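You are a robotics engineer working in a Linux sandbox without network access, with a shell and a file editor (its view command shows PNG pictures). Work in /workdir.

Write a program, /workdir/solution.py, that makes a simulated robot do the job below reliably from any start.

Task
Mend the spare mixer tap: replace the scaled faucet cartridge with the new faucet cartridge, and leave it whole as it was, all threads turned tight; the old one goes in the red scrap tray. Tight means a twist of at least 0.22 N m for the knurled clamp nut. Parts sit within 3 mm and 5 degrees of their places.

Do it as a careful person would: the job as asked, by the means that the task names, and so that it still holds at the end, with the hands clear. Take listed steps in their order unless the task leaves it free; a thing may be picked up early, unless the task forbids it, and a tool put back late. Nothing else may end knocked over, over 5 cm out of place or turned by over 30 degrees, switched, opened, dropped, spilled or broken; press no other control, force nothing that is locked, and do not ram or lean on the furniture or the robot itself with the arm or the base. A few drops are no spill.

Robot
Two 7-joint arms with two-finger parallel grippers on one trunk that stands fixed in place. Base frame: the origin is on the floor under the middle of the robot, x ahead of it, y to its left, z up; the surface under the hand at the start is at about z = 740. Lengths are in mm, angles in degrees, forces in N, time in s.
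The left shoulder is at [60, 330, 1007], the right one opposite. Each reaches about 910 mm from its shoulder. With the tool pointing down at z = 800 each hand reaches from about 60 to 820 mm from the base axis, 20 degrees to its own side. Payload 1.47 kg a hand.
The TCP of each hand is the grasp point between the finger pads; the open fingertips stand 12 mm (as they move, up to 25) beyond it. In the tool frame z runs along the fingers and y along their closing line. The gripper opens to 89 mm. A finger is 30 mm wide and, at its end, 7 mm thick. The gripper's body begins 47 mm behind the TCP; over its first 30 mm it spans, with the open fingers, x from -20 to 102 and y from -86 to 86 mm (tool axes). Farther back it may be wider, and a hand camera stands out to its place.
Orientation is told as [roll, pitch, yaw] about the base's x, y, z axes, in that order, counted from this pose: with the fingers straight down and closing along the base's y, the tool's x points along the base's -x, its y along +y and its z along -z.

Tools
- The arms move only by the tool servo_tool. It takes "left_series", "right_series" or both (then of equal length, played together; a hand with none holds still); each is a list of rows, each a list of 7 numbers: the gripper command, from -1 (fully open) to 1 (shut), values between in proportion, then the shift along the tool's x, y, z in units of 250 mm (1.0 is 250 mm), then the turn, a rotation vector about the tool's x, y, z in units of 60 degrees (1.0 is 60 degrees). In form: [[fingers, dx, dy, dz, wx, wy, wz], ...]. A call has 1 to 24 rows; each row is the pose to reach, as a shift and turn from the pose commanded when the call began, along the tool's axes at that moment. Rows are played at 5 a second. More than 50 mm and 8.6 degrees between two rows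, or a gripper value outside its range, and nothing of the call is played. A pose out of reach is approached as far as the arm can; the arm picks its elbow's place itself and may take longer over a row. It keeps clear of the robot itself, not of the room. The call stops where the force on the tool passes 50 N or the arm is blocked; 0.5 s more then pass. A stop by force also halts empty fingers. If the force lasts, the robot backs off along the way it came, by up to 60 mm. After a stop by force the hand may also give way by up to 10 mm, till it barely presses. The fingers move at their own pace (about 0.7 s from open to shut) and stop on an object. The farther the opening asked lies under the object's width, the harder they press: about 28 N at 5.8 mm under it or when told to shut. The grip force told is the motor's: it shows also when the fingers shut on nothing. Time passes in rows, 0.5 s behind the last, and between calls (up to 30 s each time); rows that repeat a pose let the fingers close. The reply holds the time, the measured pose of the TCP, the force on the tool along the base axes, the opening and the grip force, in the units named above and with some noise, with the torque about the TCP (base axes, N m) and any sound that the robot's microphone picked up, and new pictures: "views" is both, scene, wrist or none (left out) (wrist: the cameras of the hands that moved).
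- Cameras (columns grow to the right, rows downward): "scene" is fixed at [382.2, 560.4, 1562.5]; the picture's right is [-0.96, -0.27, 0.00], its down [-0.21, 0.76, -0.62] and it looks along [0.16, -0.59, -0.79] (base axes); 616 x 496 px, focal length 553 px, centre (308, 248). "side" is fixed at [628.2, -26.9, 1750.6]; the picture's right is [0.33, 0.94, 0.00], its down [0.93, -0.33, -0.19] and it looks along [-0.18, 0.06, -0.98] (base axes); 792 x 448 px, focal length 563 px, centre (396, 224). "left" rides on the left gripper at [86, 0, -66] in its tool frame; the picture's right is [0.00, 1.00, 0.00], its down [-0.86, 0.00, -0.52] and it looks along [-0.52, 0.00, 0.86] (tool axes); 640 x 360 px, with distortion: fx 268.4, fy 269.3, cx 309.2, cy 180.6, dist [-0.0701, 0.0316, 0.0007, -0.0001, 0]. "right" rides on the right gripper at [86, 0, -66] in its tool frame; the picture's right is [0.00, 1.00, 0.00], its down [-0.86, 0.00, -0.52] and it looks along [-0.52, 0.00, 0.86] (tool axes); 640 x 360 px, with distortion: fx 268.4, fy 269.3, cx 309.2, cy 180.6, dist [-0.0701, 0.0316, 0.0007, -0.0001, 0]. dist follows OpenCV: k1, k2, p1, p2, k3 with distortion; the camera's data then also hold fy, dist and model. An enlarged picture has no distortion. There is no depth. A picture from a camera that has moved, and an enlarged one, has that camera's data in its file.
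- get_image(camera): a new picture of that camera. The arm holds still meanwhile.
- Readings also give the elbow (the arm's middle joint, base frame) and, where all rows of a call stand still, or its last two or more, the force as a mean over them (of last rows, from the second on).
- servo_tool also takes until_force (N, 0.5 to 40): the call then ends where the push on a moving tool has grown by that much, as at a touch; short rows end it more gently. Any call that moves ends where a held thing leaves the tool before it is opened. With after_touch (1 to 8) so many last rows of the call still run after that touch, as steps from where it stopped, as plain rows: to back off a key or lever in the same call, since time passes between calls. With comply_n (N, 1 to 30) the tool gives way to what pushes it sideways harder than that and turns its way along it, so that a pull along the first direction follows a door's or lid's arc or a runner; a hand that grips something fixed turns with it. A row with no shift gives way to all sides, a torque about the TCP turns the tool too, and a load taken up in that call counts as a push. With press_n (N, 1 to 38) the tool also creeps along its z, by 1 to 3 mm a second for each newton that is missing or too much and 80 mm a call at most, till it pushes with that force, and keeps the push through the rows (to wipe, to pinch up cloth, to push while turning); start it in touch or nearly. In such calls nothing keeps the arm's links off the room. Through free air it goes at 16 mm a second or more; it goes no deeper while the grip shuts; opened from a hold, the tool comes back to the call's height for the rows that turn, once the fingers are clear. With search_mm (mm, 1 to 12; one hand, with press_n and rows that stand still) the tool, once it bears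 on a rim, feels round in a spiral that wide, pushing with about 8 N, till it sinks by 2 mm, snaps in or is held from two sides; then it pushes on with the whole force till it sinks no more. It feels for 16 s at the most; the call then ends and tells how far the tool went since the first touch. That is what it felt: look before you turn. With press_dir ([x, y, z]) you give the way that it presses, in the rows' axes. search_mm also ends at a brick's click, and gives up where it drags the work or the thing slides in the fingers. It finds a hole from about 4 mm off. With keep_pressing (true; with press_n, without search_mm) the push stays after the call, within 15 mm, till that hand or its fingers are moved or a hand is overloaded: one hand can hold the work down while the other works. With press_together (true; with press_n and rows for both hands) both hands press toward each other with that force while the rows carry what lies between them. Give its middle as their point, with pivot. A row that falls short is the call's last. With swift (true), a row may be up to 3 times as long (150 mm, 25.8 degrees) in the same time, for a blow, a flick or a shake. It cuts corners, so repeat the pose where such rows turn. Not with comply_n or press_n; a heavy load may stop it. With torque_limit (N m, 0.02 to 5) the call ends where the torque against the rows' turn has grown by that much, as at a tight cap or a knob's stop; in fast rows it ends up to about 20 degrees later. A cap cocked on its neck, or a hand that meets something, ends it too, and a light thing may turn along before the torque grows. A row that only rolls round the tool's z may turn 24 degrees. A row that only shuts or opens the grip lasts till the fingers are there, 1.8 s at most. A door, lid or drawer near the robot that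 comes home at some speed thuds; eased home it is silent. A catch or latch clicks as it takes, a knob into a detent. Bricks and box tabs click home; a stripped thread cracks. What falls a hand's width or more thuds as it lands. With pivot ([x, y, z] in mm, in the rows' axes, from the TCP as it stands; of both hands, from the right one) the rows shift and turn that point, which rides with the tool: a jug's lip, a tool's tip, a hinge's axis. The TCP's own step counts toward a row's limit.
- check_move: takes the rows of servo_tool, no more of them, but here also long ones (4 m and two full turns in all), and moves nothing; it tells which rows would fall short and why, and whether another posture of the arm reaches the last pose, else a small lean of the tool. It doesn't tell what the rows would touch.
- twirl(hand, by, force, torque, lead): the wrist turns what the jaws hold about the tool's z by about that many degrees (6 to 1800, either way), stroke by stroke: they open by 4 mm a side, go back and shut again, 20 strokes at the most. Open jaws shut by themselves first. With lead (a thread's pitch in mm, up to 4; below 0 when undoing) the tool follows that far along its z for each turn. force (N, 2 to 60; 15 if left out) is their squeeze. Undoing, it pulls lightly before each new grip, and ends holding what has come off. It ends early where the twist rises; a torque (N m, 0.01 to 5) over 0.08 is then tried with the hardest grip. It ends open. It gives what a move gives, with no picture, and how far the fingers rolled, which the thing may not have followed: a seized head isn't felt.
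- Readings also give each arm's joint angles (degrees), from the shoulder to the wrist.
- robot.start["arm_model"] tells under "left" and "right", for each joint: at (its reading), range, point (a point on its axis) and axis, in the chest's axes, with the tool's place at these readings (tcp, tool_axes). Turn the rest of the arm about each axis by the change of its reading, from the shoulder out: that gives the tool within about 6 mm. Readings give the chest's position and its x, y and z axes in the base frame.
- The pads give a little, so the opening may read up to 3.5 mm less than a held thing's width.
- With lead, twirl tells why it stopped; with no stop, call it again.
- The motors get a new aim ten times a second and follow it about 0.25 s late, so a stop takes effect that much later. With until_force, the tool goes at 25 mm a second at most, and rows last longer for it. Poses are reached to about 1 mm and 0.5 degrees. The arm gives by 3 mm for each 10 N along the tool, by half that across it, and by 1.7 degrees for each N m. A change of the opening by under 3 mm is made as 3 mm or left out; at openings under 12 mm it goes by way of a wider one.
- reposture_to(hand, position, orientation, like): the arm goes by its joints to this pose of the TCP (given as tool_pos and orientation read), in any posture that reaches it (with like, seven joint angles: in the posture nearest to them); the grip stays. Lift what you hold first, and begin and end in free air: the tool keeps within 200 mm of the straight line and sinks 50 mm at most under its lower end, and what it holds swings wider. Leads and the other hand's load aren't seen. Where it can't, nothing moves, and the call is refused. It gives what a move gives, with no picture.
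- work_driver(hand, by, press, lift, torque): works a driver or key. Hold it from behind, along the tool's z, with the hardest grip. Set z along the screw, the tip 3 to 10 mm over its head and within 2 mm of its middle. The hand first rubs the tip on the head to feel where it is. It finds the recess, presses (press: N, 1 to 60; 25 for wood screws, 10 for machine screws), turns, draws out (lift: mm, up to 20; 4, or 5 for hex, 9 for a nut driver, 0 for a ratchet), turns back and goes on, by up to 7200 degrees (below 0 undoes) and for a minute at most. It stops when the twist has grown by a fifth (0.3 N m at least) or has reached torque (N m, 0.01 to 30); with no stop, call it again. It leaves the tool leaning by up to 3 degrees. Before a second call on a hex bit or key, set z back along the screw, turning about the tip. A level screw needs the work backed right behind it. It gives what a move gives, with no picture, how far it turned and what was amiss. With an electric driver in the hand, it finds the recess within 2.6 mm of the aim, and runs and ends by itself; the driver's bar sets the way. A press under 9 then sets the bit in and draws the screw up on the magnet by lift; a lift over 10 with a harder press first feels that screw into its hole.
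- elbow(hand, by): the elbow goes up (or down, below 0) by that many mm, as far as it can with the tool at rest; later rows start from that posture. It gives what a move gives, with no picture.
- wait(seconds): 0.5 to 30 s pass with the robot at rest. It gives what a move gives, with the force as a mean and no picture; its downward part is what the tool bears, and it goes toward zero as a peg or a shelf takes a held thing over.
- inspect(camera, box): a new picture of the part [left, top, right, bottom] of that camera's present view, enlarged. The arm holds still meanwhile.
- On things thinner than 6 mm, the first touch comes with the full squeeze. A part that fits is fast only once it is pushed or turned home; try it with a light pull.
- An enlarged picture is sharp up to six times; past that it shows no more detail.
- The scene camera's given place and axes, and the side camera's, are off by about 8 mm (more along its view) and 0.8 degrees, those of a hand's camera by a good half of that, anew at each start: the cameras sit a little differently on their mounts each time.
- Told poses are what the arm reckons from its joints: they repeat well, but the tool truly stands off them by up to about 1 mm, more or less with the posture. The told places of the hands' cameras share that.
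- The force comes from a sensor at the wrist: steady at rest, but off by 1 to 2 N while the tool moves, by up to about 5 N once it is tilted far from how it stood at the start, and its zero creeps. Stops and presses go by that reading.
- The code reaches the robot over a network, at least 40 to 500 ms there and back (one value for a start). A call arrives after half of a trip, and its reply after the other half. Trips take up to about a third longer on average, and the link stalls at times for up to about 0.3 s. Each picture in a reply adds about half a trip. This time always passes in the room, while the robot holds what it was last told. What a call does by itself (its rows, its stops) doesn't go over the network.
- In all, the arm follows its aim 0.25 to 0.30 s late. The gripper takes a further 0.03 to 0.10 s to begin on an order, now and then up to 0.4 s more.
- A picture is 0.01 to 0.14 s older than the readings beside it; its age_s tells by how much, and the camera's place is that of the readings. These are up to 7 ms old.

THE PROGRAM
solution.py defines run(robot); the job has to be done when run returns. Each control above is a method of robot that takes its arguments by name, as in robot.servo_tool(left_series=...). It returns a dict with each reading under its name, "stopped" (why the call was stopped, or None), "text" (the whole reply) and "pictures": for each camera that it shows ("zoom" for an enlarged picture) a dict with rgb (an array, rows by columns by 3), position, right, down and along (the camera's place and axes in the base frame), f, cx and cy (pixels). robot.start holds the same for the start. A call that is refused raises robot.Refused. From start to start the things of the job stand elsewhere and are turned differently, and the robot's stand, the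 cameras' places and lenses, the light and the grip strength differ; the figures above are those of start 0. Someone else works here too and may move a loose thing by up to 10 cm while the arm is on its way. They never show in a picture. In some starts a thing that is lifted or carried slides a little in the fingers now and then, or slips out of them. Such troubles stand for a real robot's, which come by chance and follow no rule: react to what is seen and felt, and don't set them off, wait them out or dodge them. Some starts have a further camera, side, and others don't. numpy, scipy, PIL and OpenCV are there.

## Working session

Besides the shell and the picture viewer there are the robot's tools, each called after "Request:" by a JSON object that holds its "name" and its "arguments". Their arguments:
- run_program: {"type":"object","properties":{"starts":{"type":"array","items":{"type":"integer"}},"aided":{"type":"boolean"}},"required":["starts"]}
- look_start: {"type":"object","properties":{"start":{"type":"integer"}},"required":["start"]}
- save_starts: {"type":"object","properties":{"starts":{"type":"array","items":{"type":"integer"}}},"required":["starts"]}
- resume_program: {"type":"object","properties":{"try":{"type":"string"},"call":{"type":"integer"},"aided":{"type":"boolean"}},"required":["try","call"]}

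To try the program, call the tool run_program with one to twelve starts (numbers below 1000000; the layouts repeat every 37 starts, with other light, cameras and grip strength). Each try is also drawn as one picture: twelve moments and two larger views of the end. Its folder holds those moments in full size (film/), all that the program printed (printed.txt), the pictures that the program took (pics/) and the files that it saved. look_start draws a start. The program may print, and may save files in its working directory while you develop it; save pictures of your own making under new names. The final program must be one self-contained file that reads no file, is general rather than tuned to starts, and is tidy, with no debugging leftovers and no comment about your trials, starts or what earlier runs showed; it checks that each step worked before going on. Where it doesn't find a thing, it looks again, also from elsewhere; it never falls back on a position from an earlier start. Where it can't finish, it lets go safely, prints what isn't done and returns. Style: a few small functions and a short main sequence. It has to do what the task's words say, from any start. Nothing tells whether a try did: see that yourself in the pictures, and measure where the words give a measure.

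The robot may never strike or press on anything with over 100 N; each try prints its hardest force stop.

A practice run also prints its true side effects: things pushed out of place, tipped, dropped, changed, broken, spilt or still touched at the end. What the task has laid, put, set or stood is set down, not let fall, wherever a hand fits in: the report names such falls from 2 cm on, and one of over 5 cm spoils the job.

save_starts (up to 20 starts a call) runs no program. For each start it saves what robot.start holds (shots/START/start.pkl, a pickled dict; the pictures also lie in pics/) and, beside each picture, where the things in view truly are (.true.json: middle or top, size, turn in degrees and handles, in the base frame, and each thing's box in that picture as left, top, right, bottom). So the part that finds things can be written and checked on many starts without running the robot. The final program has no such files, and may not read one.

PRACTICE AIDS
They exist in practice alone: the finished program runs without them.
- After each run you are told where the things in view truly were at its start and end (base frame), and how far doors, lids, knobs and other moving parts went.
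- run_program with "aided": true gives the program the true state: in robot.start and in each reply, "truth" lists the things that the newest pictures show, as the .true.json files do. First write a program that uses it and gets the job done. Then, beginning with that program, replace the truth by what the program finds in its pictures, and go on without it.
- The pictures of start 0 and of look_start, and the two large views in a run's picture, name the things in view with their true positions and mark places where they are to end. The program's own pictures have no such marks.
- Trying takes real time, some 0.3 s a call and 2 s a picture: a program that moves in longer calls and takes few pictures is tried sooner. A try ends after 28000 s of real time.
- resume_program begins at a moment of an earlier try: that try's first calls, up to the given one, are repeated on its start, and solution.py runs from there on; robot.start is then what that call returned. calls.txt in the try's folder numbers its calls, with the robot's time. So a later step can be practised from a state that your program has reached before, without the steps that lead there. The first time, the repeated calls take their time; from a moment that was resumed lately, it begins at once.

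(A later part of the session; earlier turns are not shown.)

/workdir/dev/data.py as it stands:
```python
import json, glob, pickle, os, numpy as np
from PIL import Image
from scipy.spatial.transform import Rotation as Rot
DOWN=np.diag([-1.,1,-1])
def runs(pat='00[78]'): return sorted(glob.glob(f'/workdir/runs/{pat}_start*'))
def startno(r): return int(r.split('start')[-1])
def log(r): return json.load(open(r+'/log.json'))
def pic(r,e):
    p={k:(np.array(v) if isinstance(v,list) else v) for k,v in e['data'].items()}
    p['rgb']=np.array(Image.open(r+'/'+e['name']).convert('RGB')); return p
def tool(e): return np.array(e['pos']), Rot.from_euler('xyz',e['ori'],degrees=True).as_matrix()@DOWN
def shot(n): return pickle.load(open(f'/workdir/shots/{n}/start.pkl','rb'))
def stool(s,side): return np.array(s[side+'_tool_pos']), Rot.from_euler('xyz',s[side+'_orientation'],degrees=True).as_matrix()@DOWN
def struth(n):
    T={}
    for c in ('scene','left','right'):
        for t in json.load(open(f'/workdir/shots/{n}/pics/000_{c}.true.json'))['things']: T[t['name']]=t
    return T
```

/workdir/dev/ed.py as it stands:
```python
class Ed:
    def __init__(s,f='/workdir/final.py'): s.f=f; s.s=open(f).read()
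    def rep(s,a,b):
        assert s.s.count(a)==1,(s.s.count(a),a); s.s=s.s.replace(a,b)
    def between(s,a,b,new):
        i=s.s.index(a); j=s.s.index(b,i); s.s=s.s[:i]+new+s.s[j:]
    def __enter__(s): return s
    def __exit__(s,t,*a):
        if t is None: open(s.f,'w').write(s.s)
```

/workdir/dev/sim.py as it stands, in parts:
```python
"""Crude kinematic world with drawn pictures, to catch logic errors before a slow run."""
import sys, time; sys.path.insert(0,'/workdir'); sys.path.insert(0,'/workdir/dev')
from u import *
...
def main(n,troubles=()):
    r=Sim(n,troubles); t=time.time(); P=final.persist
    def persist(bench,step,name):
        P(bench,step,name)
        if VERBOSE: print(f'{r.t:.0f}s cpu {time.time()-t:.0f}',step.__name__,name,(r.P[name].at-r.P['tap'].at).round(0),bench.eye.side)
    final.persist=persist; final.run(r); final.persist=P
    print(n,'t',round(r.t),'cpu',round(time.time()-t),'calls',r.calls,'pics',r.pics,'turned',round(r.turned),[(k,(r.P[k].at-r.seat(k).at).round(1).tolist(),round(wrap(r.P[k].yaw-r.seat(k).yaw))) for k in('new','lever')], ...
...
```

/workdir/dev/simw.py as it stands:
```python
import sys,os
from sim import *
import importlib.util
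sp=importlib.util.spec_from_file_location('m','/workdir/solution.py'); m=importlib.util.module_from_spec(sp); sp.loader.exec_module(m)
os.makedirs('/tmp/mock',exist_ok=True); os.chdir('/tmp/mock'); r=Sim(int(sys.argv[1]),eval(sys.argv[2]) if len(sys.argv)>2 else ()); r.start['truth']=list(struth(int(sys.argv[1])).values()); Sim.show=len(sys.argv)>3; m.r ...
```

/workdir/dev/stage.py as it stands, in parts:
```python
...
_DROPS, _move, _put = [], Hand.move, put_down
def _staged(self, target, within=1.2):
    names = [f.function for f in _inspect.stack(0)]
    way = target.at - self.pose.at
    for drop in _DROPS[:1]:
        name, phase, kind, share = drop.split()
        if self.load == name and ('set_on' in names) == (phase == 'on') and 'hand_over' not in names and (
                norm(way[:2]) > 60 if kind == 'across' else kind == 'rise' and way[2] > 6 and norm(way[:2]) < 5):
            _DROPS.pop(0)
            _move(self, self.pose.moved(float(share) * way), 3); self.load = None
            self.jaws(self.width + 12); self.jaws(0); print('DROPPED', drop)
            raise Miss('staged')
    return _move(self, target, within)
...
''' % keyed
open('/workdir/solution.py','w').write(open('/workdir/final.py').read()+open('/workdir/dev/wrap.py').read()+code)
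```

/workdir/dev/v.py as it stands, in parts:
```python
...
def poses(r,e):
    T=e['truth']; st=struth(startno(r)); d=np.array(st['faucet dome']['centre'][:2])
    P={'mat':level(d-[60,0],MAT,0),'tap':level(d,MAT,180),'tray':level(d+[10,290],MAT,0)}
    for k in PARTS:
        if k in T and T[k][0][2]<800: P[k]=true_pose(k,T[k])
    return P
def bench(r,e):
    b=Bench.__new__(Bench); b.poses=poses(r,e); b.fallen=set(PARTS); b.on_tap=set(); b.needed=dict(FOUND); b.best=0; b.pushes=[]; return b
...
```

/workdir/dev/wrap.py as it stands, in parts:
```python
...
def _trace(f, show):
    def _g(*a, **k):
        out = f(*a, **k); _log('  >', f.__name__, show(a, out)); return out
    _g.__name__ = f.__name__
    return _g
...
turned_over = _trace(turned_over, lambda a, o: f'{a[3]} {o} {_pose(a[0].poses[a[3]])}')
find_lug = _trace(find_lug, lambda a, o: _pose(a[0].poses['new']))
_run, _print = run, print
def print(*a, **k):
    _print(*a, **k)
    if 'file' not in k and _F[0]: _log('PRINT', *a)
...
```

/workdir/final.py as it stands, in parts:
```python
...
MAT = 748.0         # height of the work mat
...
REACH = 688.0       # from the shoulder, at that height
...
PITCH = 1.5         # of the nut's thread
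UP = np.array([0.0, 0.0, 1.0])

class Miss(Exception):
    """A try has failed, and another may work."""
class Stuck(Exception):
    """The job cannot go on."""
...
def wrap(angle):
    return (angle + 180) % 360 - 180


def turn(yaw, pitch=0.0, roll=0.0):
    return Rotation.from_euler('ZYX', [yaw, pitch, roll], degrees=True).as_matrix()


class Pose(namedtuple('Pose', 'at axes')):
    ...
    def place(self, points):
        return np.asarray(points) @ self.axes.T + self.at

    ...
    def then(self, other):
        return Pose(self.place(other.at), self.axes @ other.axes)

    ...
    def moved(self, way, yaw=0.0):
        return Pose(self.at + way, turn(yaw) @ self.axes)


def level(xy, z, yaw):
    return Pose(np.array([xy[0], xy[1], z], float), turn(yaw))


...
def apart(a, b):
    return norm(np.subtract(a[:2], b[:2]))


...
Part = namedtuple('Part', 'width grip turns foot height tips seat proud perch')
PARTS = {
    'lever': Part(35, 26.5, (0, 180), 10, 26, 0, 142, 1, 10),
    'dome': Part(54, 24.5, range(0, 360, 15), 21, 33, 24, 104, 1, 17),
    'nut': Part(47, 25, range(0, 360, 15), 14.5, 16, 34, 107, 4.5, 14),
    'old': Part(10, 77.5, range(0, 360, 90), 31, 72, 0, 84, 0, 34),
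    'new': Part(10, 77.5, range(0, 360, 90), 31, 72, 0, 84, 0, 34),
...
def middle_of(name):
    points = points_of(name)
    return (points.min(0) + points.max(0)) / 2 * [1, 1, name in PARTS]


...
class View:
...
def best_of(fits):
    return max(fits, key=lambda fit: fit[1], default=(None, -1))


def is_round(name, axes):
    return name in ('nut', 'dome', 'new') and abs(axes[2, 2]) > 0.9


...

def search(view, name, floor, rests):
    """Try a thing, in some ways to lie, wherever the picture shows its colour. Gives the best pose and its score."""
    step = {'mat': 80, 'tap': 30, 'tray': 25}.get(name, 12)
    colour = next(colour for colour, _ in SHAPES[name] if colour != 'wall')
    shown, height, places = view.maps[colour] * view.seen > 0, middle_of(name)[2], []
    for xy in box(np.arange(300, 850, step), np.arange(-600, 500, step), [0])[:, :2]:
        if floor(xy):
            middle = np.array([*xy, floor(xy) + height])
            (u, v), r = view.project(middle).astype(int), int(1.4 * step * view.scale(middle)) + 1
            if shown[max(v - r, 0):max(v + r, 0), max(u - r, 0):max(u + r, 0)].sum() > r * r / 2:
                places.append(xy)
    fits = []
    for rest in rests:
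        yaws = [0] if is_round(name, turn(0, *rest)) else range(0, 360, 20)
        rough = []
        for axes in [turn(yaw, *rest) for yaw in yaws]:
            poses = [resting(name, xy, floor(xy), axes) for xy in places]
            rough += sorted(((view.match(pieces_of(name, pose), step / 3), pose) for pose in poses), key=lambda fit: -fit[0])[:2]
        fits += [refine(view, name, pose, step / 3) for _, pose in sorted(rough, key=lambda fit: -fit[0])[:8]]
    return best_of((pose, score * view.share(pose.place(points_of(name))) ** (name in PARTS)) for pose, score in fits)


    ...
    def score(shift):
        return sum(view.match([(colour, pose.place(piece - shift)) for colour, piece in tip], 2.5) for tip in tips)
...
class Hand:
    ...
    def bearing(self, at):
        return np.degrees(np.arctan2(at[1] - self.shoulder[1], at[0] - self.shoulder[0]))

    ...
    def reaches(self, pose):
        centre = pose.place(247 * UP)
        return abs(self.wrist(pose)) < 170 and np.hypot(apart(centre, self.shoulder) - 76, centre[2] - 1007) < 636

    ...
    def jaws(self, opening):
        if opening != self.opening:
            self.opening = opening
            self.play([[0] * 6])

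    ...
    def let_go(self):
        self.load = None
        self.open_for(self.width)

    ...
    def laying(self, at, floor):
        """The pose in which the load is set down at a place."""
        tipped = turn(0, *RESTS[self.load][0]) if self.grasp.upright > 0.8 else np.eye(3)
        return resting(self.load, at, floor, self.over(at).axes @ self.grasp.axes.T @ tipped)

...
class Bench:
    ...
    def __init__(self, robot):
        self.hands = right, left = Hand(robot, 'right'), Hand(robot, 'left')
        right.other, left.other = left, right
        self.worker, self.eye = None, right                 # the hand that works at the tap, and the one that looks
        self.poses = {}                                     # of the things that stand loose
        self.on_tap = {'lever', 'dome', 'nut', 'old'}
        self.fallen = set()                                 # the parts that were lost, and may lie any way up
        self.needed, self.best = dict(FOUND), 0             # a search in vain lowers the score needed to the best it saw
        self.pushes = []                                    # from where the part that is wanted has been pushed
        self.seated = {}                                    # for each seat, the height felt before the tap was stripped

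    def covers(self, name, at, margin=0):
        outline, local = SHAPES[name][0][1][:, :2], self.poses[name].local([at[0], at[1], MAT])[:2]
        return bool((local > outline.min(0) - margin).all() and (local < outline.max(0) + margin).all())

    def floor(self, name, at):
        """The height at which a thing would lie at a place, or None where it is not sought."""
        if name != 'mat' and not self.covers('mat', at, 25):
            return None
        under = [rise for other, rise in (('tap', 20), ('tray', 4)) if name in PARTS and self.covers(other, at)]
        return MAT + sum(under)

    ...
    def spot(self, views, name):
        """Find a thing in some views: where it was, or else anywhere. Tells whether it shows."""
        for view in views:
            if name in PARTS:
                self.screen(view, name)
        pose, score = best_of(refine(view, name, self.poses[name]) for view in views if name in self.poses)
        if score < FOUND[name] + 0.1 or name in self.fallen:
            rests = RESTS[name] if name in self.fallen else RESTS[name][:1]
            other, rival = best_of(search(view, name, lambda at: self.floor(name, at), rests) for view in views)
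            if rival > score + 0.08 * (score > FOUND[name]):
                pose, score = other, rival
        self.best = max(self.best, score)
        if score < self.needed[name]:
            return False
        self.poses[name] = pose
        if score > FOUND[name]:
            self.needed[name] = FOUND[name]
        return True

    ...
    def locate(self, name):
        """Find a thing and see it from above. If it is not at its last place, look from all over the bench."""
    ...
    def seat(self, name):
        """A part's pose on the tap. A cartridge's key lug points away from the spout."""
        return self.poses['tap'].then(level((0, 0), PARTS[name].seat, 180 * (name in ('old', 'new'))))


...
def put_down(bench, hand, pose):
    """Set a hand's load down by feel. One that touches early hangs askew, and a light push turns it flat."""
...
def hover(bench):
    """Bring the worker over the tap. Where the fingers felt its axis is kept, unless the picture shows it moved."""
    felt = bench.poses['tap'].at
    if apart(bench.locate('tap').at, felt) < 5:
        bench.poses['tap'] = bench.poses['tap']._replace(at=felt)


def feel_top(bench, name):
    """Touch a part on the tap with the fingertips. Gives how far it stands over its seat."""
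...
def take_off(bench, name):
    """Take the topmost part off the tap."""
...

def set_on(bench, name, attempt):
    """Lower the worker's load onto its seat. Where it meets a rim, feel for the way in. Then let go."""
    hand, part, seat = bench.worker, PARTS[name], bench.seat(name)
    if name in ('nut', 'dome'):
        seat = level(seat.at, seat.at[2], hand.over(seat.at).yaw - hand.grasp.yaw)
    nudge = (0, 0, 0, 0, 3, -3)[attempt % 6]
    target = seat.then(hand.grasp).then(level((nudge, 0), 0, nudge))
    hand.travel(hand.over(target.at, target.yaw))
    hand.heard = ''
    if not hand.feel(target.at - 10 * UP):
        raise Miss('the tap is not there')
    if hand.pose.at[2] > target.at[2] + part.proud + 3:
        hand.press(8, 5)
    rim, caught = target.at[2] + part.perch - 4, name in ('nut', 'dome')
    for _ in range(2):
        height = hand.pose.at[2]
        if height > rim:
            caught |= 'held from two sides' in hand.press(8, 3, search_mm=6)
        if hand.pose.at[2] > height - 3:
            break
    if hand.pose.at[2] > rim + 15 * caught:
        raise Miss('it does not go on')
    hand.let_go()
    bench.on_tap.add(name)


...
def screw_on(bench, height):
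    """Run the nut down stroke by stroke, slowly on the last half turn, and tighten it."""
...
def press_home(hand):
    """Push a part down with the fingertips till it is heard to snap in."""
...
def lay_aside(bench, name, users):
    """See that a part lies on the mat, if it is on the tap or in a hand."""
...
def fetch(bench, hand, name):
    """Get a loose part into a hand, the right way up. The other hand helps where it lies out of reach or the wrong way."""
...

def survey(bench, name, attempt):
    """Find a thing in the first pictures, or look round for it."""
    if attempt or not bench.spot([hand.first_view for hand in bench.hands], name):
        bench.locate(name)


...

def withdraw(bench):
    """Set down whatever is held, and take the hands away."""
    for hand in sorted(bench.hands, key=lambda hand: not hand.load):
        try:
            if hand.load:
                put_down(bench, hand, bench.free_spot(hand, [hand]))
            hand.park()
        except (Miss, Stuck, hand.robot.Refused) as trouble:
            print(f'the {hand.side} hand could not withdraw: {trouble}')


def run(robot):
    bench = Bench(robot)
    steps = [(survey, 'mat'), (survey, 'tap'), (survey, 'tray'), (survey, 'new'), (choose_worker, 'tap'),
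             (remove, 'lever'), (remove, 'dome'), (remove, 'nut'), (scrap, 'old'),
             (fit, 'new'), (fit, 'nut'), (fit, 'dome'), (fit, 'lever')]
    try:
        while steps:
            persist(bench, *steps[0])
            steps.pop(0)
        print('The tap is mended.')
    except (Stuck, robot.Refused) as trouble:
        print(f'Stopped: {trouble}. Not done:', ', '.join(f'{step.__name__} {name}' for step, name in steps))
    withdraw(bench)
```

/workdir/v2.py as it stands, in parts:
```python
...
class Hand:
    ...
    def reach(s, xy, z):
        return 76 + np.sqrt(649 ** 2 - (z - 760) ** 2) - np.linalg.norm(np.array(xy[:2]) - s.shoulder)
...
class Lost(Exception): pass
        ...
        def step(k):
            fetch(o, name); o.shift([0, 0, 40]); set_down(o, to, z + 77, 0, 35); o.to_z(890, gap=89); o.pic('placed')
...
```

```bash
cd /workdir && cat > tmp/e6.py <<'E'
import sys; sys.path.insert(0,'/workdir/dev')
from ed import Ed
with Ed() as e:
    # dome keeps its turn
    e.rep("'dome': Part(54, 24.5, range(0, 360, 15),","'dome': Part(54, 24.5, range(0, 360, 45),")
    e.rep("    if name in ('nut', 'dome'):\n        seat = level(","    if name == 'nut' or (name == 'dome' and not hand.reaches(seat.then(hand.grasp))):\n        seat = level(")
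    e.rep('''def search(view, name, floor, rests):
    """Try a thing, in some ways to lie, wherever the picture shows its colour. Gives the best pose and its score."""''',
'''def search(view, name, floor, rests, former_yaw=0):
    """Try a thing, in some ways to lie, wherever the picture shows its colour. Gives the best pose and its score."""''')
    e.rep("yaws = [0] if is_round(name, turn(0, *rest))","yaws = [former_yaw] if is_round(name, turn(0, *rest))")
    e.rep("other, rival = best_of(search(view, name, lambda at: self.floor(name, at), rests) for view in views)",
          "yaw = pose.yaw if pose else 0\n            other, rival = best_of(search(view, name, lambda at: self.floor(name, at), rests, yaw) for view in views)")
    # attempt lives on the bench
    e.rep("def set_on(bench, name, attempt):","def set_on(bench, name):")
    e.rep("[attempt % 6]","[bench.failures % 6]")
    e.rep("""        self.seated = {}   ""","""        self.failures = 0                                   # of the step at hand
        self.seated = {}   """)
    e.between("def survey(bench","def withdraw(",'''def survey(bench, name):
    """Find a thing in the first pictures, or look round for it."""
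    if bench.failures or not bench.spot([hand.first_view for hand in bench.hands], name):
        bench.locate(name)


def approach(bench, name):
    """Choose the hand that works at the tap: the right one, unless that is at the end of its reach."""
    bench.eye = min(bench.hands, key=lambda hand: max(apart(bench.poses[name].at, hand.shoulder), REACH - 25))
    bench.locate(name)
    bench.worker = bench.eye


def remove(bench, name):
    """Take a part off the tap, and see it lie on the mat."""
    lay_aside(bench, name, [])
    if name not in bench.poses:
        bench.locate(name)


def scrap(bench, name):
    """Take a part off the tap, and see it lie in the tray."""
    hand = min(bench.hands, key=lambda hand: apart(bench.poses['tray'].at, hand.shoulder))
    if apart(bench.poses['tray'].at, bench.worker.shoulder) < REACH:
        hand = bench.worker
    if name in bench.on_tap:
        take_off(bench, name)
    if hand.load != name:
        lay_aside(bench, name, [hand])
        if bench.failures and bench.covers('tray', bench.locate(name).place(middle_of(name))):
            return
        fetch(bench, hand, name)
    bench.eye = hand
    put_down(bench, hand, hand.laying(bench.locate('tray').at, MAT + 4))
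    if not bench.covers('tray', bench.poses[name].at):
        raise Miss('it is not in the tray')


def fit(bench, name):
    """Put a part on the tap, screw or press it home, and feel that it is as low as the one taken off."""
    hand, part = bench.worker, PARTS[name]
    seated = bench.seated[part.seat]
    if name not in bench.on_tap or bench.failures % 2 == 0:
        lay_aside(bench, name, [hand])
        if bench.failures and name in bench.poses:
            hover(bench)
        fetch(bench, hand, name)
        set_on(bench, name)
    height = feel_top(bench, name)
    if name != 'new' and height < seated + part.proud + 4:
        if name == 'nut':
            screw_on(bench, height)
        else:
            press_home(hand)
        height = feel_top(bench, name)
    if abs(height - seated) > 2.2:
        raise Miss('it is not down on its seat')


def persist(bench, step, name):
    """Try a step till it works."""
    for bench.failures in range(TRIES):
        try:
            return step(bench, name)
        except Miss as miss:
            print(f'{step.__name__} {name}: {miss}')
    raise Stuck(f'{TRIES} tries have failed')


''')
    e.rep("(choose_worker, 'tap')","(approach, 'tap')")
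    e.rep("UP = np.array","TRIES = 15          # for each step\nUP = np.array")
E
python tmp/e6.py && cd dev && python sim.py 0 | tail -1 | cut -c1-200 && python - <<'E'
import sim,final
from final import *
sim.VERBOSE=False
orig=sim.Sim
keep=[]
class S(orig):
    def __init__(s,*a): super().__init__(*a); keep.append(s)
sim.Sim=S
for n in range(20):
    sim.main(n); s=keep[-1]; print('   dome yaw',round(wrap(s.P['dome'].yaw-s.seat('dome').yaw),1))
E
```

```text
0 t 463 cpu 8 calls 220 pics 36 turned 1095 [('new', [0.0, -0.0, 0.0], -3), ('lever', [-0.8, 0.0, 0.0], 0)] old [1. 0. 4.]
The tap is mended.
0 t 463 cpu 8 calls 220 pics 36 turned 1095 [('new', [0.0, -0.0, 0.0], -3), ('lever', [-0.8, 0.0, 0.0], 0)] old [1. 0. 4.]
   dome yaw -0.0
The tap is mended.
1 t 422 cpu 8 calls 199 pics 30 turned 1095 [('new', [0.0, 0.0, 0.0], -1), ('lever', [-0.7, 0.0, 0.0], 0)] old [1. 0. 4.]
   dome yaw -0.0
The tap is mended.
2 t 466 cpu 9 calls 219 pics 36 turned 1095 [('new', [0.0, -0.0, 0.0], 0), ('lever', [-0.2, -0.0, 0.0], 0)] old [1. 0. 4.]
   dome yaw 0.0
The tap is mended.
3 t 468 cpu 9 calls 219 pics 34 turned 1095 [('new', [-0.0, -0.0, 0.0], 0), ('lever', [0.1, 0.0, 0.0], 0)] old [0. 0. 4.]
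   dome yaw -0.0
The tap is mended.
4 t 457 cpu 8 calls 212 pics 34 turned 1095 [('new', [0.0, 0.0, 0.0], 0), ('lever', [-0.0, 0.0, 0.0], 0)] old [0. 0. 4.]
   dome yaw -0.0
The tap is mended.
5 t 475 cpu 9 calls 225 pics 37 turned 1095 [('new', [0.0, 0.0, 0.0], 0), ('lever', [-0.1, -0.0, 0.0], 0)] old [0. 0. 4.]
   dome yaw 0.0
The tap is mended.
6 t 461 cpu 8 calls 214 pics 36 turned 1095 [('new', [0.0, 0.0, 0.0], 0), ('lever', [0.1, -0.0, 0.0], 0)] old [-0. -0.  4.]
   dome yaw -0.0
The tap is mended.
7 t 461 cpu 8 calls 218 pics 35 turned 1095 [('new', [-0.0, -0.0, 0.0], 1), ('lever', [-0.2, -0.0, 0.0], 0)] old [1. 0. 4.]
   dome yaw 0.0
The tap is mended.
8 t 453 cpu 8 calls 210 pics 35 turned 1095 [('new', [-0.0, -0.0, 0.0], 0), ('lever', [-0.1, -0.0, 0.0], 0)] old [0. 0. 4.]
   dome yaw -0.0
The tap is mended.
9 t 457 cpu 9 calls 213 pics 34 turned 1095 [('new', [-0.0, -0.0, 0.0], -1), ('lever', [-0.2, 0.0, 0.0], 0)] old [ 0. -0.  4.]
   dome yaw -0.0
The tap is mended.
10 t 428 cpu 8 calls 203 pics 33 turned 1095 [('new', [-0.0, -0.0, 0.0], -1), ('lever', [-0.1, 0.0, 0.0], 0)] old [0. 0. 4.]
   dome yaw 0.0
The tap is mended.
11 t 458 cpu 9 calls 210 pics 34 turned 1095 [('new', [0.0, -0.0, 0.0], 2), ('lever', [-0.2, -0.0, 0.0], 0)] old [0. 0. 4.]
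   dome yaw 0.0
The tap is mended.
12 t 423 cpu 8 calls 196 pics 30 turned 1095 [('new', [-0.0, -0.0, 0.0], 2), ('lever', [-0.7, 0.0, 0.0], 0)] old [1. 0. 4.]
   dome yaw -0.0
The tap is mended.
13 t 468 cpu 8 calls 220 pics 36 turned 1095 [('new', [-0.0, -0.0, 0.0], 1), ('lever', [-0.1, -0.0, 0.0], 0)] old [1. 0. 4.]
   dome yaw 0.0
The tap is mended.
14 t 463 cpu 8 calls 218 pics 34 turned 1095 [('new', [-0.0, -0.0, 0.0], -1), ('lever', [-0.2, -0.0, 0.0], 0)] old [0. 0. 4.]
   dome yaw -0.0
The tap is mended.
15 t 451 cpu 9 calls 213 pics 34 turned 1095 [('new', [0.0, -0.0, 0.0], 0), ('lever', [-1.0, 0.0, 0.0], 0)] old [0. 0. 4.]
   dome yaw 0.0
The tap is mended.
16 t 460 cpu 9 calls 215 pics 34 turned 1095 [('new', [-0.0, 0.0, 0.0], 0), ('lever', [-0.1, -0.0, 0.0], 0)] old [1. 0. 4.]
   dome yaw -0.0
The tap is mended.
17 t 453 cpu 8 calls 209 pics 34 turned 1095 [('new', [0.8, -0.0, 0.0], 0), ('lever', [-1.0, -0.0, 0.0], 0)] old [0. 0. 4.]
   dome yaw 0.0
The tap is mended.
18 t 478 cpu 9 calls 222 pics 36 turned 1095 [('new', [0.7, -0.0, 0.0], 1), ('lever', [-0.7, -0.0, 0.0], 0)] old [0. 0. 4.]
   dome yaw 0.0
The tap is mended.
19 t 481 cpu 9 calls 227 pics 40 turned 1095 [('new', [0.0, 0.0, 0.0], -2), ('lever', [-0.0, 0.0, 0.0], 0)] old [0. 0. 4.]
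   dome yaw 0.0
```

```bash
cd /workdir && python - <<'E'
import sys; sys.path.insert(0,'/workdir/dev')
from ed import Ed
with Ed() as e:
    e.rep('''    for bench.failures in range(TRIES):
        try:
            return step(bench, name)
        except Miss as miss:
''','''    bench.failures = 0
    while bench.failures < TRIES:
        try:
            return step(bench, name)
        except Miss as miss:
            bench.failures += 1
''')
with Ed('/workdir/dev/stage.py') as e:
    e.rep("_move(self, self.pose.moved(float(share) * way), 3)","_move(self, self.pose.moved(float(share) * way, self.bearing(self.pose.at + float(share) * way) - self.bearing(self.pose.at)), 3)")
    e.rep("self.jaws(self.width + 12); self.jaws(0);","self.jaws(self.width + 12); self.let_go();")
with Ed('/workdir/dev/wrap.py') as e:
    e.rep("find_lug = _trace","push_clear = _trace(push_clear, lambda a, o: f'{a[2]} {o}')\nfind_lug = _trace")
E
cat > dev/plans.txt <<'E'
{0:['lever off across .3','nut on across .9'],
 1:['lever off across .4','dome on across .85'],
 2:['lever off rise .5','nut on across .8'],
 3:['dome off across .15','lever on across .75'],
 4:['nut off across .15','lever on across .9'],
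 5:['old off across .2','new on across .9'],
 6:['lever off across .45','nut off across .5'],
 7:['lever off across .2','new on across .75'],
 9:['dome off across .25','lever on across .6'],
 13:['old off across .1','dome on across .7'],
 15:['lever off shove -20,-105','nut on across .75'],
 17:['nut off across .3','lever on across .8']}
E
python dev/stage.py && cd dev && python simw.py 2 | tail -3
```

```text
remove dome: the arm fell short
Stopped: 15 tries have failed. Not done: remove dome, remove nut, scrap old, fit new, fit nut, fit dome, fit lever
time 230.09999999999943
```

Request:
{"name": "run_program", "arguments": {"starts": [0,1,2,3,4,5,6,7,9,13,15,17], "aided": true}}

```text
start 0: the program ran to its end; ended at 926 s after 472 calls; force stops 0; side effects: none; picture: runs/015_start0/film.png
truly, at the start (base frame, mm): new faucet cartridge middle [450.0, -236.0, 784.0], turned 171.0 degrees; faucet dome middle [558.0, -20.0, 869.0], turned -90.0 degrees; spare faucet lever middle [524.0, -20.0, 906.0], turned -90.0 degrees; scrap top [568.0, 270.0, 752.0], turned -90.0 degrees; spare mixer tap middle [523.0, -20.0, 807.0], turned -90.0 degrees; faucet board middle [498.0, -20.0, 744.0], turned -90.0 degrees
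truly, at the end (base frame, mm): new faucet cartridge middle [560.0, -20.0, 868.0], turned -90.0 degrees; faucet dome middle [558.0, -20.0, 869.0], turned -90.0 degrees; spare faucet lever middle [524.0, -20.0, 906.0], turned -90.0 degrees; scaled faucet cartridge middle [570.0, 269.0, 788.0], turned -67.0 degrees; scrap top [568.0, 270.0, 752.0], turned -90.0 degrees; red scrap tray middle [568.0, 270.0, 760.0], turned -90.0 degrees
PLAN ['lever off across .3', 'nut on across .9']
DROPPED lever off across .3
remove lever: staged
remove lever: cannot see the lever
remove lever: it is not on the tap
DROPPED nut on across .9
fit nut: staged
fit nut: it had to be pushed clear
fit nut: the grip is not right
The tap is mended.
time 926.3

start 1: the program ran to its end; ended at 653 s after 339 calls; force stops 0; side effects: none; picture: runs/015_start1/film.png
truly, at the start (base frame, mm): new faucet cartridge middle [576.0, -382.0, 784.0], turned 80.0 degrees; faucet dome middle [558.0, -170.0, 869.0], turned -90.0 degrees; spare faucet lever middle [524.0, -170.0, 906.0], turned -90.0 degrees; scrap top [568.0, 120.0, 752.0], turned -90.0 degrees; spare mixer tap middle [523.0, -170.0, 807.0], turned -90.0 degrees; faucet board middle [498.0, -170.0, 744.0], turned -90.0 degrees; red scrap tray middle [568.0, 120.0, 760.0], turned -90.0 degrees
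truly, at the end (base frame, mm): new faucet cartridge middle [561.0, -169.0, 868.0], turned -83.0 degrees; faucet dome middle [559.0, -169.0, 869.0], turned -83.0 degrees; spare faucet lever middle [525.0, -173.0, 906.0], turned -83.0 degrees; scaled faucet cartridge middle [570.0, 119.0, 788.0], turned 12.0 degrees; scrap top [568.0, 120.0, 752.0], turned -90.0 degrees; faucet board middle [498.0, -170.0, 744.0], turned -90.0 degrees; spare mixer tap middle [524.0, -173.0, 807.0], turned -83.0 degrees
PLAN ['lever off across .4', 'dome on across .85']
DROPPED lever off across .4
remove lever: staged
remove nut: the fingers are empty
fit lever: the fingers met something
fit lever: the fingers met something
fit lever: it had to be pushed clear
fit lever: it had to be pushed clear
The tap is mended.
time 652.7

start 2: the program ran to its end; ended at 763 s after 408 calls; force stops 0; side effects: none; picture: runs/015_start2/film.png
truly, at the start (base frame, mm): new faucet cartridge middle [568.0, -290.0, 784.0], turned -109.0 degrees; faucet dome middle [608.0, -120.0, 869.0], turned -90.0 degrees; spare faucet lever middle [574.0, -120.0, 906.0], turned -90.0 degrees; scrap top [618.0, 170.0, 752.0], turned -90.0 degrees; spare mixer tap middle [573.0, -120.0, 807.0], turned -90.0 degrees; faucet board middle [548.0, -120.0, 744.0], turned -90.0 degrees
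truly, at the end (base frame, mm): new faucet cartridge middle [609.0, -120.0, 868.0], turned -88.0 degrees; knurled clamp nut middle [499.0, -169.0, 772.0], turned 110.0 degrees; faucet dome middle [499.0, 58.0, 764.0], turned 11.0 degrees; spare faucet lever middle [560.0, -479.0, 757.0], turned -139.0 degrees; scaled faucet cartridge middle [620.0, 171.0, 788.0], turned -76.0 degrees; scrap top [618.0, 170.0, 752.0], turned -90.0 degrees
PLAN ['lever off rise .5', 'nut on across .8']
DROPPED lever off rise .5
remove lever: staged
remove lever: cannot see the lever
DROPPED nut on across .8
fit nut: staged
fit nut: cannot see the nut
fit nut: it is not on the tap
fit nut: it had to be pushed clear
fit nut: it had to be pushed clear
fit nut: it is not where it was
fit nut: it is not where it was
fit nut: it is not where it was
fit nut: it is not where it was
fit nut: the grip is not right
fit nut: it had to be pushed clear
fit nut: there is no room to take it
fit nut: there is no room to take it
fit nut: there is no room to take it
fit nut: there is no room to take it
Stopped: 15 tries have failed. Not done: fit nut, fit dome, fit lever
time 762.6

start 3: the program ran to its end; ended at 603 s after 325 calls; force stops 0; side effects: none; picture: runs/015_start3/film.png
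truly, at the start (base frame, mm): new faucet cartridge middle [541.0, -392.0, 784.0], turned 2.0 degrees; faucet dome middle [658.0, -170.0, 869.0], turned -90.0 degrees; spare faucet lever middle [624.0, -170.0, 906.0], turned -90.0 degrees; scrap top [668.0, 120.0, 752.0], turned -90.0 degrees
truly, at the end (base frame, mm): new faucet cartridge middle [660.0, -171.0, 868.0], turned -90.0 degrees; knurled clamp nut middle [658.0, -170.0, 863.0], turned 102.0 degrees; faucet dome middle [731.0, -78.0, 775.0], turned 61.0 degrees; spare faucet lever middle [672.0, -493.0, 757.0], turned -135.0 degrees; scaled faucet cartridge middle [668.0, 117.0, 788.0], turned -169.0 degrees; scrap top [668.0, 120.0, 752.0], turned -90.0 degrees
PLAN ['dome off across .15', 'lever on across .75']
DROPPED dome off across .15
remove dome: staged
remove dome: cannot see the dome
remove dome: it is not on the tap
scrap old: the fingers are empty
fit dome: there is no room to take it
fit dome: there is no room to take it
fit dome: there is no room to take it
fit dome: there is no room to take it
fit dome: there is no room to take it
fit dome: there is no room to take it
fit dome: there is no room to take it
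fit dome: there is no room to take it
fit dome: there is no room to take it
fit dome: there is no room to take it
fit dome: there is no room to take it
fit dome: there is no room to take it
fit dome: there is no room to take it
fit dome: there is no room to take it
fit dome: there is no room to take it
Stopped: 15 tries have failed. Not done: fit dome, fit lever
time 602.6

start 4: the program ran to its end; ended at 895 s after 470 calls; force stops 0; side effects: none; picture: runs/015_start4/film.png
truly, at the start (base frame, mm): new faucet cartridge middle [576.0, -243.0, 784.0], turned 130.0 degrees; faucet dome middle [658.0, -70.0, 869.0], turned -90.0 degrees; spare faucet lever middle [624.0, -70.0, 906.0], turned -90.0 degrees; scrap top [668.0, 220.0, 752.0], turned -90.0 degrees; spare mixer tap middle [623.0, -70.0, 807.0], turned -90.0 degrees; faucet board middle [598.0, -70.0, 744.0], turned -90.0 degrees
truly, at the end (base frame, mm): new faucet cartridge middle [660.0, -69.0, 868.0], turned -90.0 degrees; faucet dome middle [658.0, -70.0, 869.0], turned -89.0 degrees; spare faucet lever middle [624.0, -68.0, 906.0], turned -93.0 degrees; scaled faucet cartridge middle [669.0, 220.0, 788.0], turned -70.0 degrees; scrap top [668.0, 220.0, 752.0], turned -90.0 degrees
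PLAN ['nut off across .15', 'lever on across .9']
remove lever: the fingers are empty
DROPPED nut off across .15
remove nut: staged
remove nut: cannot see the nut
remove nut: it is not on the tap
DROPPED lever on across .9
fit lever: staged
The tap is mended.
time 894.7

start 5: the program ran to its end; ended at 548 s after 334 calls; force stops 0; side effects: fr old was dropped, not set down; picture: runs/015_start5/film.png
truly, at the start (base frame, mm): new faucet cartridge middle [622.0, -323.0, 784.0], turned 134.0 degrees; faucet dome middle [608.0, -120.0, 869.0], turned -90.0 degrees; spare faucet lever middle [574.0, -120.0, 906.0], turned -90.0 degrees; scrap top [618.0, 170.0, 752.0], turned -90.0 degrees
truly, at the end (base frame, mm): new faucet cartridge middle [622.0, -323.0, 784.0], turned 134.0 degrees; knurled clamp nut middle [500.0, 58.0, 756.0], turned 48.0 degrees; faucet dome middle [480.0, -302.0, 764.0], turned -26.0 degrees; spare faucet lever middle [539.0, -421.0, 757.0], turned -130.0 degrees; scaled faucet cartridge middle [533.0, -58.0, 787.0], turned 97.0 degrees; scrap top [618.0, 170.0, 752.0], turned -90.0 degrees
PLAN ['old off across .2', 'new on across .9']
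DROPPED old off across .2
scrap old: staged
scrap old: cannot see the old
scrap old: it is not on the tap
scrap old: cannot see the old
scrap old: it is not on the tap
scrap old: cannot see the old
scrap old: it is not on the tap
scrap old: cannot see the old
scrap old: it is not on the tap
scrap old: cannot see the old
scrap old: it is not on the tap
scrap old: cannot see the old
scrap old: it is not on the tap
scrap old: cannot see the old
scrap old: it is not on the tap
Stopped: 15 tries have failed. Not done: scrap old, fit new, fit nut, fit dome, fit lever
time 547.8

start 6: the program ran to its end; ended at 962 s after 436 calls; force stops 0; side effects: none; picture: runs/015_start6/film.png
truly, at the start (base frame, mm): new faucet cartridge middle [714.0, -163.0, 784.0], turned 117.0 degrees; faucet dome middle [658.0, 30.0, 869.0], turned -90.0 degrees; spare faucet lever middle [624.0, 30.0, 906.0], turned -90.0 degrees; scrap top [668.0, 320.0, 752.0], turned -90.0 degrees; spare mixer tap middle [623.0, 30.0, 807.0], turned -90.0 degrees; faucet board middle [598.0, 30.0, 744.0], turned -90.0 degrees; red scrap tray middle [668.0, 320.0, 760.0], turned -90.0 degrees
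truly, at the end (base frame, mm): new faucet cartridge middle [660.0, 31.0, 868.0], turned -91.0 degrees; faucet dome middle [658.0, 30.0, 869.0], turned -91.0 degrees; spare faucet lever middle [694.0, 154.0, 763.0], turned -72.0 degrees; scaled faucet cartridge middle [667.0, 319.0, 788.0], turned -151.0 degrees; scrap top [668.0, 320.0, 752.0], turned -90.0 degrees
PLAN ['lever off across .45', 'nut off across .5']
DROPPED lever off across .45
remove lever: staged
DROPPED nut off across .5
remove nut: staged
fit lever: it is not where it was
fit lever: it is not where it was
fit lever: it is not where it was
fit lever: it is not where it was
fit lever: it is not where it was
fit lever: it is not where it was
fit lever: it is not where it was
fit lever: it is not where it was
fit lever: it is not where it was
fit lever: it is not where it was
fit lever: it is not where it was
fit lever: it is not where it was
fit lever: it is not where it was
fit lever: it is not where it was
fit lever: it is not where it was
Stopped: 15 tries have failed. Not done: fit lever
time 962.1

start 7: the program ran to its end; ended at 765 s after 426 calls; force stops 0; side effects: none; picture: runs/015_start7/film.png
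truly, at the start (base frame, mm): new faucet cartridge middle [497.0, -329.0, 784.0], turned -36.0 degrees; faucet dome middle [608.0, -120.0, 869.0], turned -90.0 degrees; spare faucet lever middle [574.0, -120.0, 906.0], turned -90.0 degrees; scrap top [618.0, 170.0, 752.0], turned -90.0 degrees; spare mixer tap middle [573.0, -120.0, 807.0], turned -90.0 degrees; faucet board middle [548.0, -120.0, 744.0], turned -90.0 degrees
truly, at the end (base frame, mm): new faucet cartridge middle [610.0, -120.0, 868.0], turned -90.0 degrees; faucet dome middle [608.0, -120.0, 869.0], turned -89.0 degrees; spare faucet lever middle [718.0, -164.0, 771.0], turned -79.0 degrees; scaled faucet cartridge middle [618.0, 167.0, 788.0], turned -166.0 degrees; scrap top [618.0, 170.0, 752.0], turned -90.0 degrees
PLAN ['lever off across .2', 'new on across .75']
DROPPED lever off across .2
remove lever: staged
remove lever: cannot see the lever
remove lever: it is not on the tap
remove lever: cannot see the lever
remove lever: it is not on the tap
remove lever: cannot see the lever
remove lever: it is not on the tap
scrap old: the fingers are empty
fit lever: there is no room to take it
fit lever: there is no room to take it
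fit lever: there is no room to take it
fit lever: there is no room to take it
fit lever: there is no room to take it
fit lever: there is no room to take it
fit lever: there is no room to take it
fit lever: there is no room to take it
fit lever: there is no room to take it
fit lever: there is no room to take it
fit lever: there is no room to take it
fit lever: there is no room to take it
fit lever: there is no room to take it
fit lever: there is no room to take it
fit lever: there is no room to take it
Stopped: 15 tries have failed. Not done: fit lever
time 765.1

start 9: the program ran to its end; ended at 784 s after 385 calls; force stops 0; side effects: none; picture: runs/015_start9/film.png
truly, at the start (base frame, mm): new faucet cartridge middle [581.0, -323.0, 784.0], turned 101.0 degrees; faucet dome middle [608.0, -170.0, 869.0], turned -90.0 degrees; spare faucet lever middle [574.0, -170.0, 906.0], turned -90.0 degrees; scrap top [618.0, 120.0, 752.0], turned -90.0 degrees; spare mixer tap middle [573.0, -170.0, 807.0], turned -90.0 degrees; faucet board middle [548.0, -170.0, 744.0], turned -90.0 degrees
truly, at the end (base frame, mm): new faucet cartridge middle [610.0, -170.0, 868.0], turned -90.0 degrees; faucet dome middle [609.0, -170.0, 869.0], turned 76.0 degrees; spare faucet lever middle [575.0, -170.0, 906.0], turned -89.0 degrees; scaled faucet cartridge middle [622.0, 120.0, 788.0], turned -112.0 degrees; scrap top [618.0, 120.0, 752.0], turned -90.0 degrees; faucet board middle [548.0, -170.0, 744.0], turned -90.0 degrees
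PLAN ['dome off across .25', 'lever on across .6']
DROPPED dome off across .25
remove dome: staged
DROPPED lever on across .6
fit lever: staged
The tap is mended.
time 784.3

start 13: the program ran to its end; ended at 684 s after 349 calls; force stops 0; side effects: fr old on the floor; fr old was dropped, not set down; picture: runs/015_start13/film.png
truly, at the start (base frame, mm): new faucet cartridge middle [710.0, -271.0, 784.0], turned -151.0 degrees; faucet dome middle [708.0, -120.0, 869.0], turned -90.0 degrees; spare faucet lever middle [674.0, -120.0, 906.0], turned -90.0 degrees; scrap top [718.0, 170.0, 752.0], turned -90.0 degrees
truly, at the end (base frame, mm): new faucet cartridge middle [710.0, -271.0, 784.0], turned -151.0 degrees; knurled clamp nut middle [557.0, -285.0, 756.0], turned 15.0 degrees; faucet dome middle [559.0, -445.0, 764.0], turned -43.0 degrees; spare faucet lever middle [635.0, -384.0, 757.0], turned -124.0 degrees; scrap top [718.0, 170.0, 752.0], turned -90.0 degrees
PLAN ['old off across .1', 'dome on across .7']
DROPPED old off across .1
scrap old: staged
scrap old: cannot see the old
scrap old: it is not on the tap
scrap old: cannot see the old
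scrap old: it is not on the tap
scrap old: cannot see the old
scrap old: it is not on the tap
scrap old: cannot see the old
scrap old: it is not on the tap
scrap old: cannot see the old
scrap old: it is not on the tap
scrap old: cannot see the old
scrap old: it is not on the tap
scrap old: cannot see the old
scrap old: it is not on the tap
Stopped: 15 tries have failed. Not done: scrap old, fit new, fit nut, fit dome, fit lever
time 683.7

start 15: the program ran to its end; ended at 687 s after 358 calls; force stops 0; side effects: none; picture: runs/015_start15/film.png
truly, at the start (base frame, mm): new faucet cartridge middle [460.0, -327.0, 784.0], turned 3.0 degrees; faucet dome middle [558.0, -70.0, 869.0], turned -90.0 degrees; spare faucet lever middle [524.0, -70.0, 906.0], turned -90.0 degrees; scrap top [568.0, 220.0, 752.0], turned -90.0 degrees; spare mixer tap middle [523.0, -70.0, 807.0], turned -90.0 degrees; faucet board middle [498.0, -70.0, 744.0], turned -90.0 degrees; red scrap tray middle [568.0, 220.0, 760.0], turned -90.0 degrees
truly, at the end (base frame, mm): new faucet cartridge middle [559.0, -71.0, 868.0], turned -91.0 degrees; knurled clamp nut middle [558.0, -71.0, 863.0], turned -151.0 degrees; faucet dome middle [558.0, -71.0, 869.0], turned -90.0 degrees; spare faucet lever middle [524.0, -70.0, 906.0], turned -91.0 degrees; scaled faucet cartridge middle [570.0, 221.0, 788.0], turned -72.0 degrees; scrap top [568.0, 220.0, 752.0], turned -90.0 degrees; red scrap tray middle [568.0, 220.0, 760.0], turned -90.0 degrees
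PLAN ['lever off shove -20,-105', 'nut on across .75']
SHOVED lever
DROPPED nut on across .75
fit nut: staged
fit lever: it had to be pushed clear
The tap is mended.
time 686.6

start 17: the program ran to its end; ended at 931 s after 415 calls; force stops 0; side effects: none; picture: runs/015_start17/film.png
truly, at the start (base frame, mm): new faucet cartridge middle [668.0, -120.0, 784.0], turned 22.0 degrees; faucet dome middle [608.0, 30.0, 869.0], turned -90.0 degrees; spare faucet lever middle [574.0, 30.0, 906.0], turned -90.0 degrees; scrap top [618.0, 320.0, 752.0], turned -90.0 degrees
truly, at the end (base frame, mm): new faucet cartridge middle [609.0, 31.0, 868.0], turned -91.0 degrees; knurled clamp nut middle [608.0, 31.0, 863.0], turned 110.0 degrees; faucet dome middle [608.0, 31.0, 869.0], turned -89.0 degrees; spare faucet lever middle [574.0, 31.0, 906.0], turned -91.0 degrees; scaled faucet cartridge middle [617.0, 321.0, 788.0], turned -115.0 degrees; scrap top [618.0, 320.0, 752.0], turned -90.0 degrees; red scrap tray middle [618.0, 320.0, 760.0], turned -90.0 degrees
PLAN ['nut off across .3', 'lever on across .8']
DROPPED nut off across .3
remove nut: staged
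DROPPED lever on across .8
fit lever: staged
fit lever: cannot see the lever
fit lever: it is not on the tap
fit lever: it had to be pushed clear
The tap is mended.
time 931.0
```

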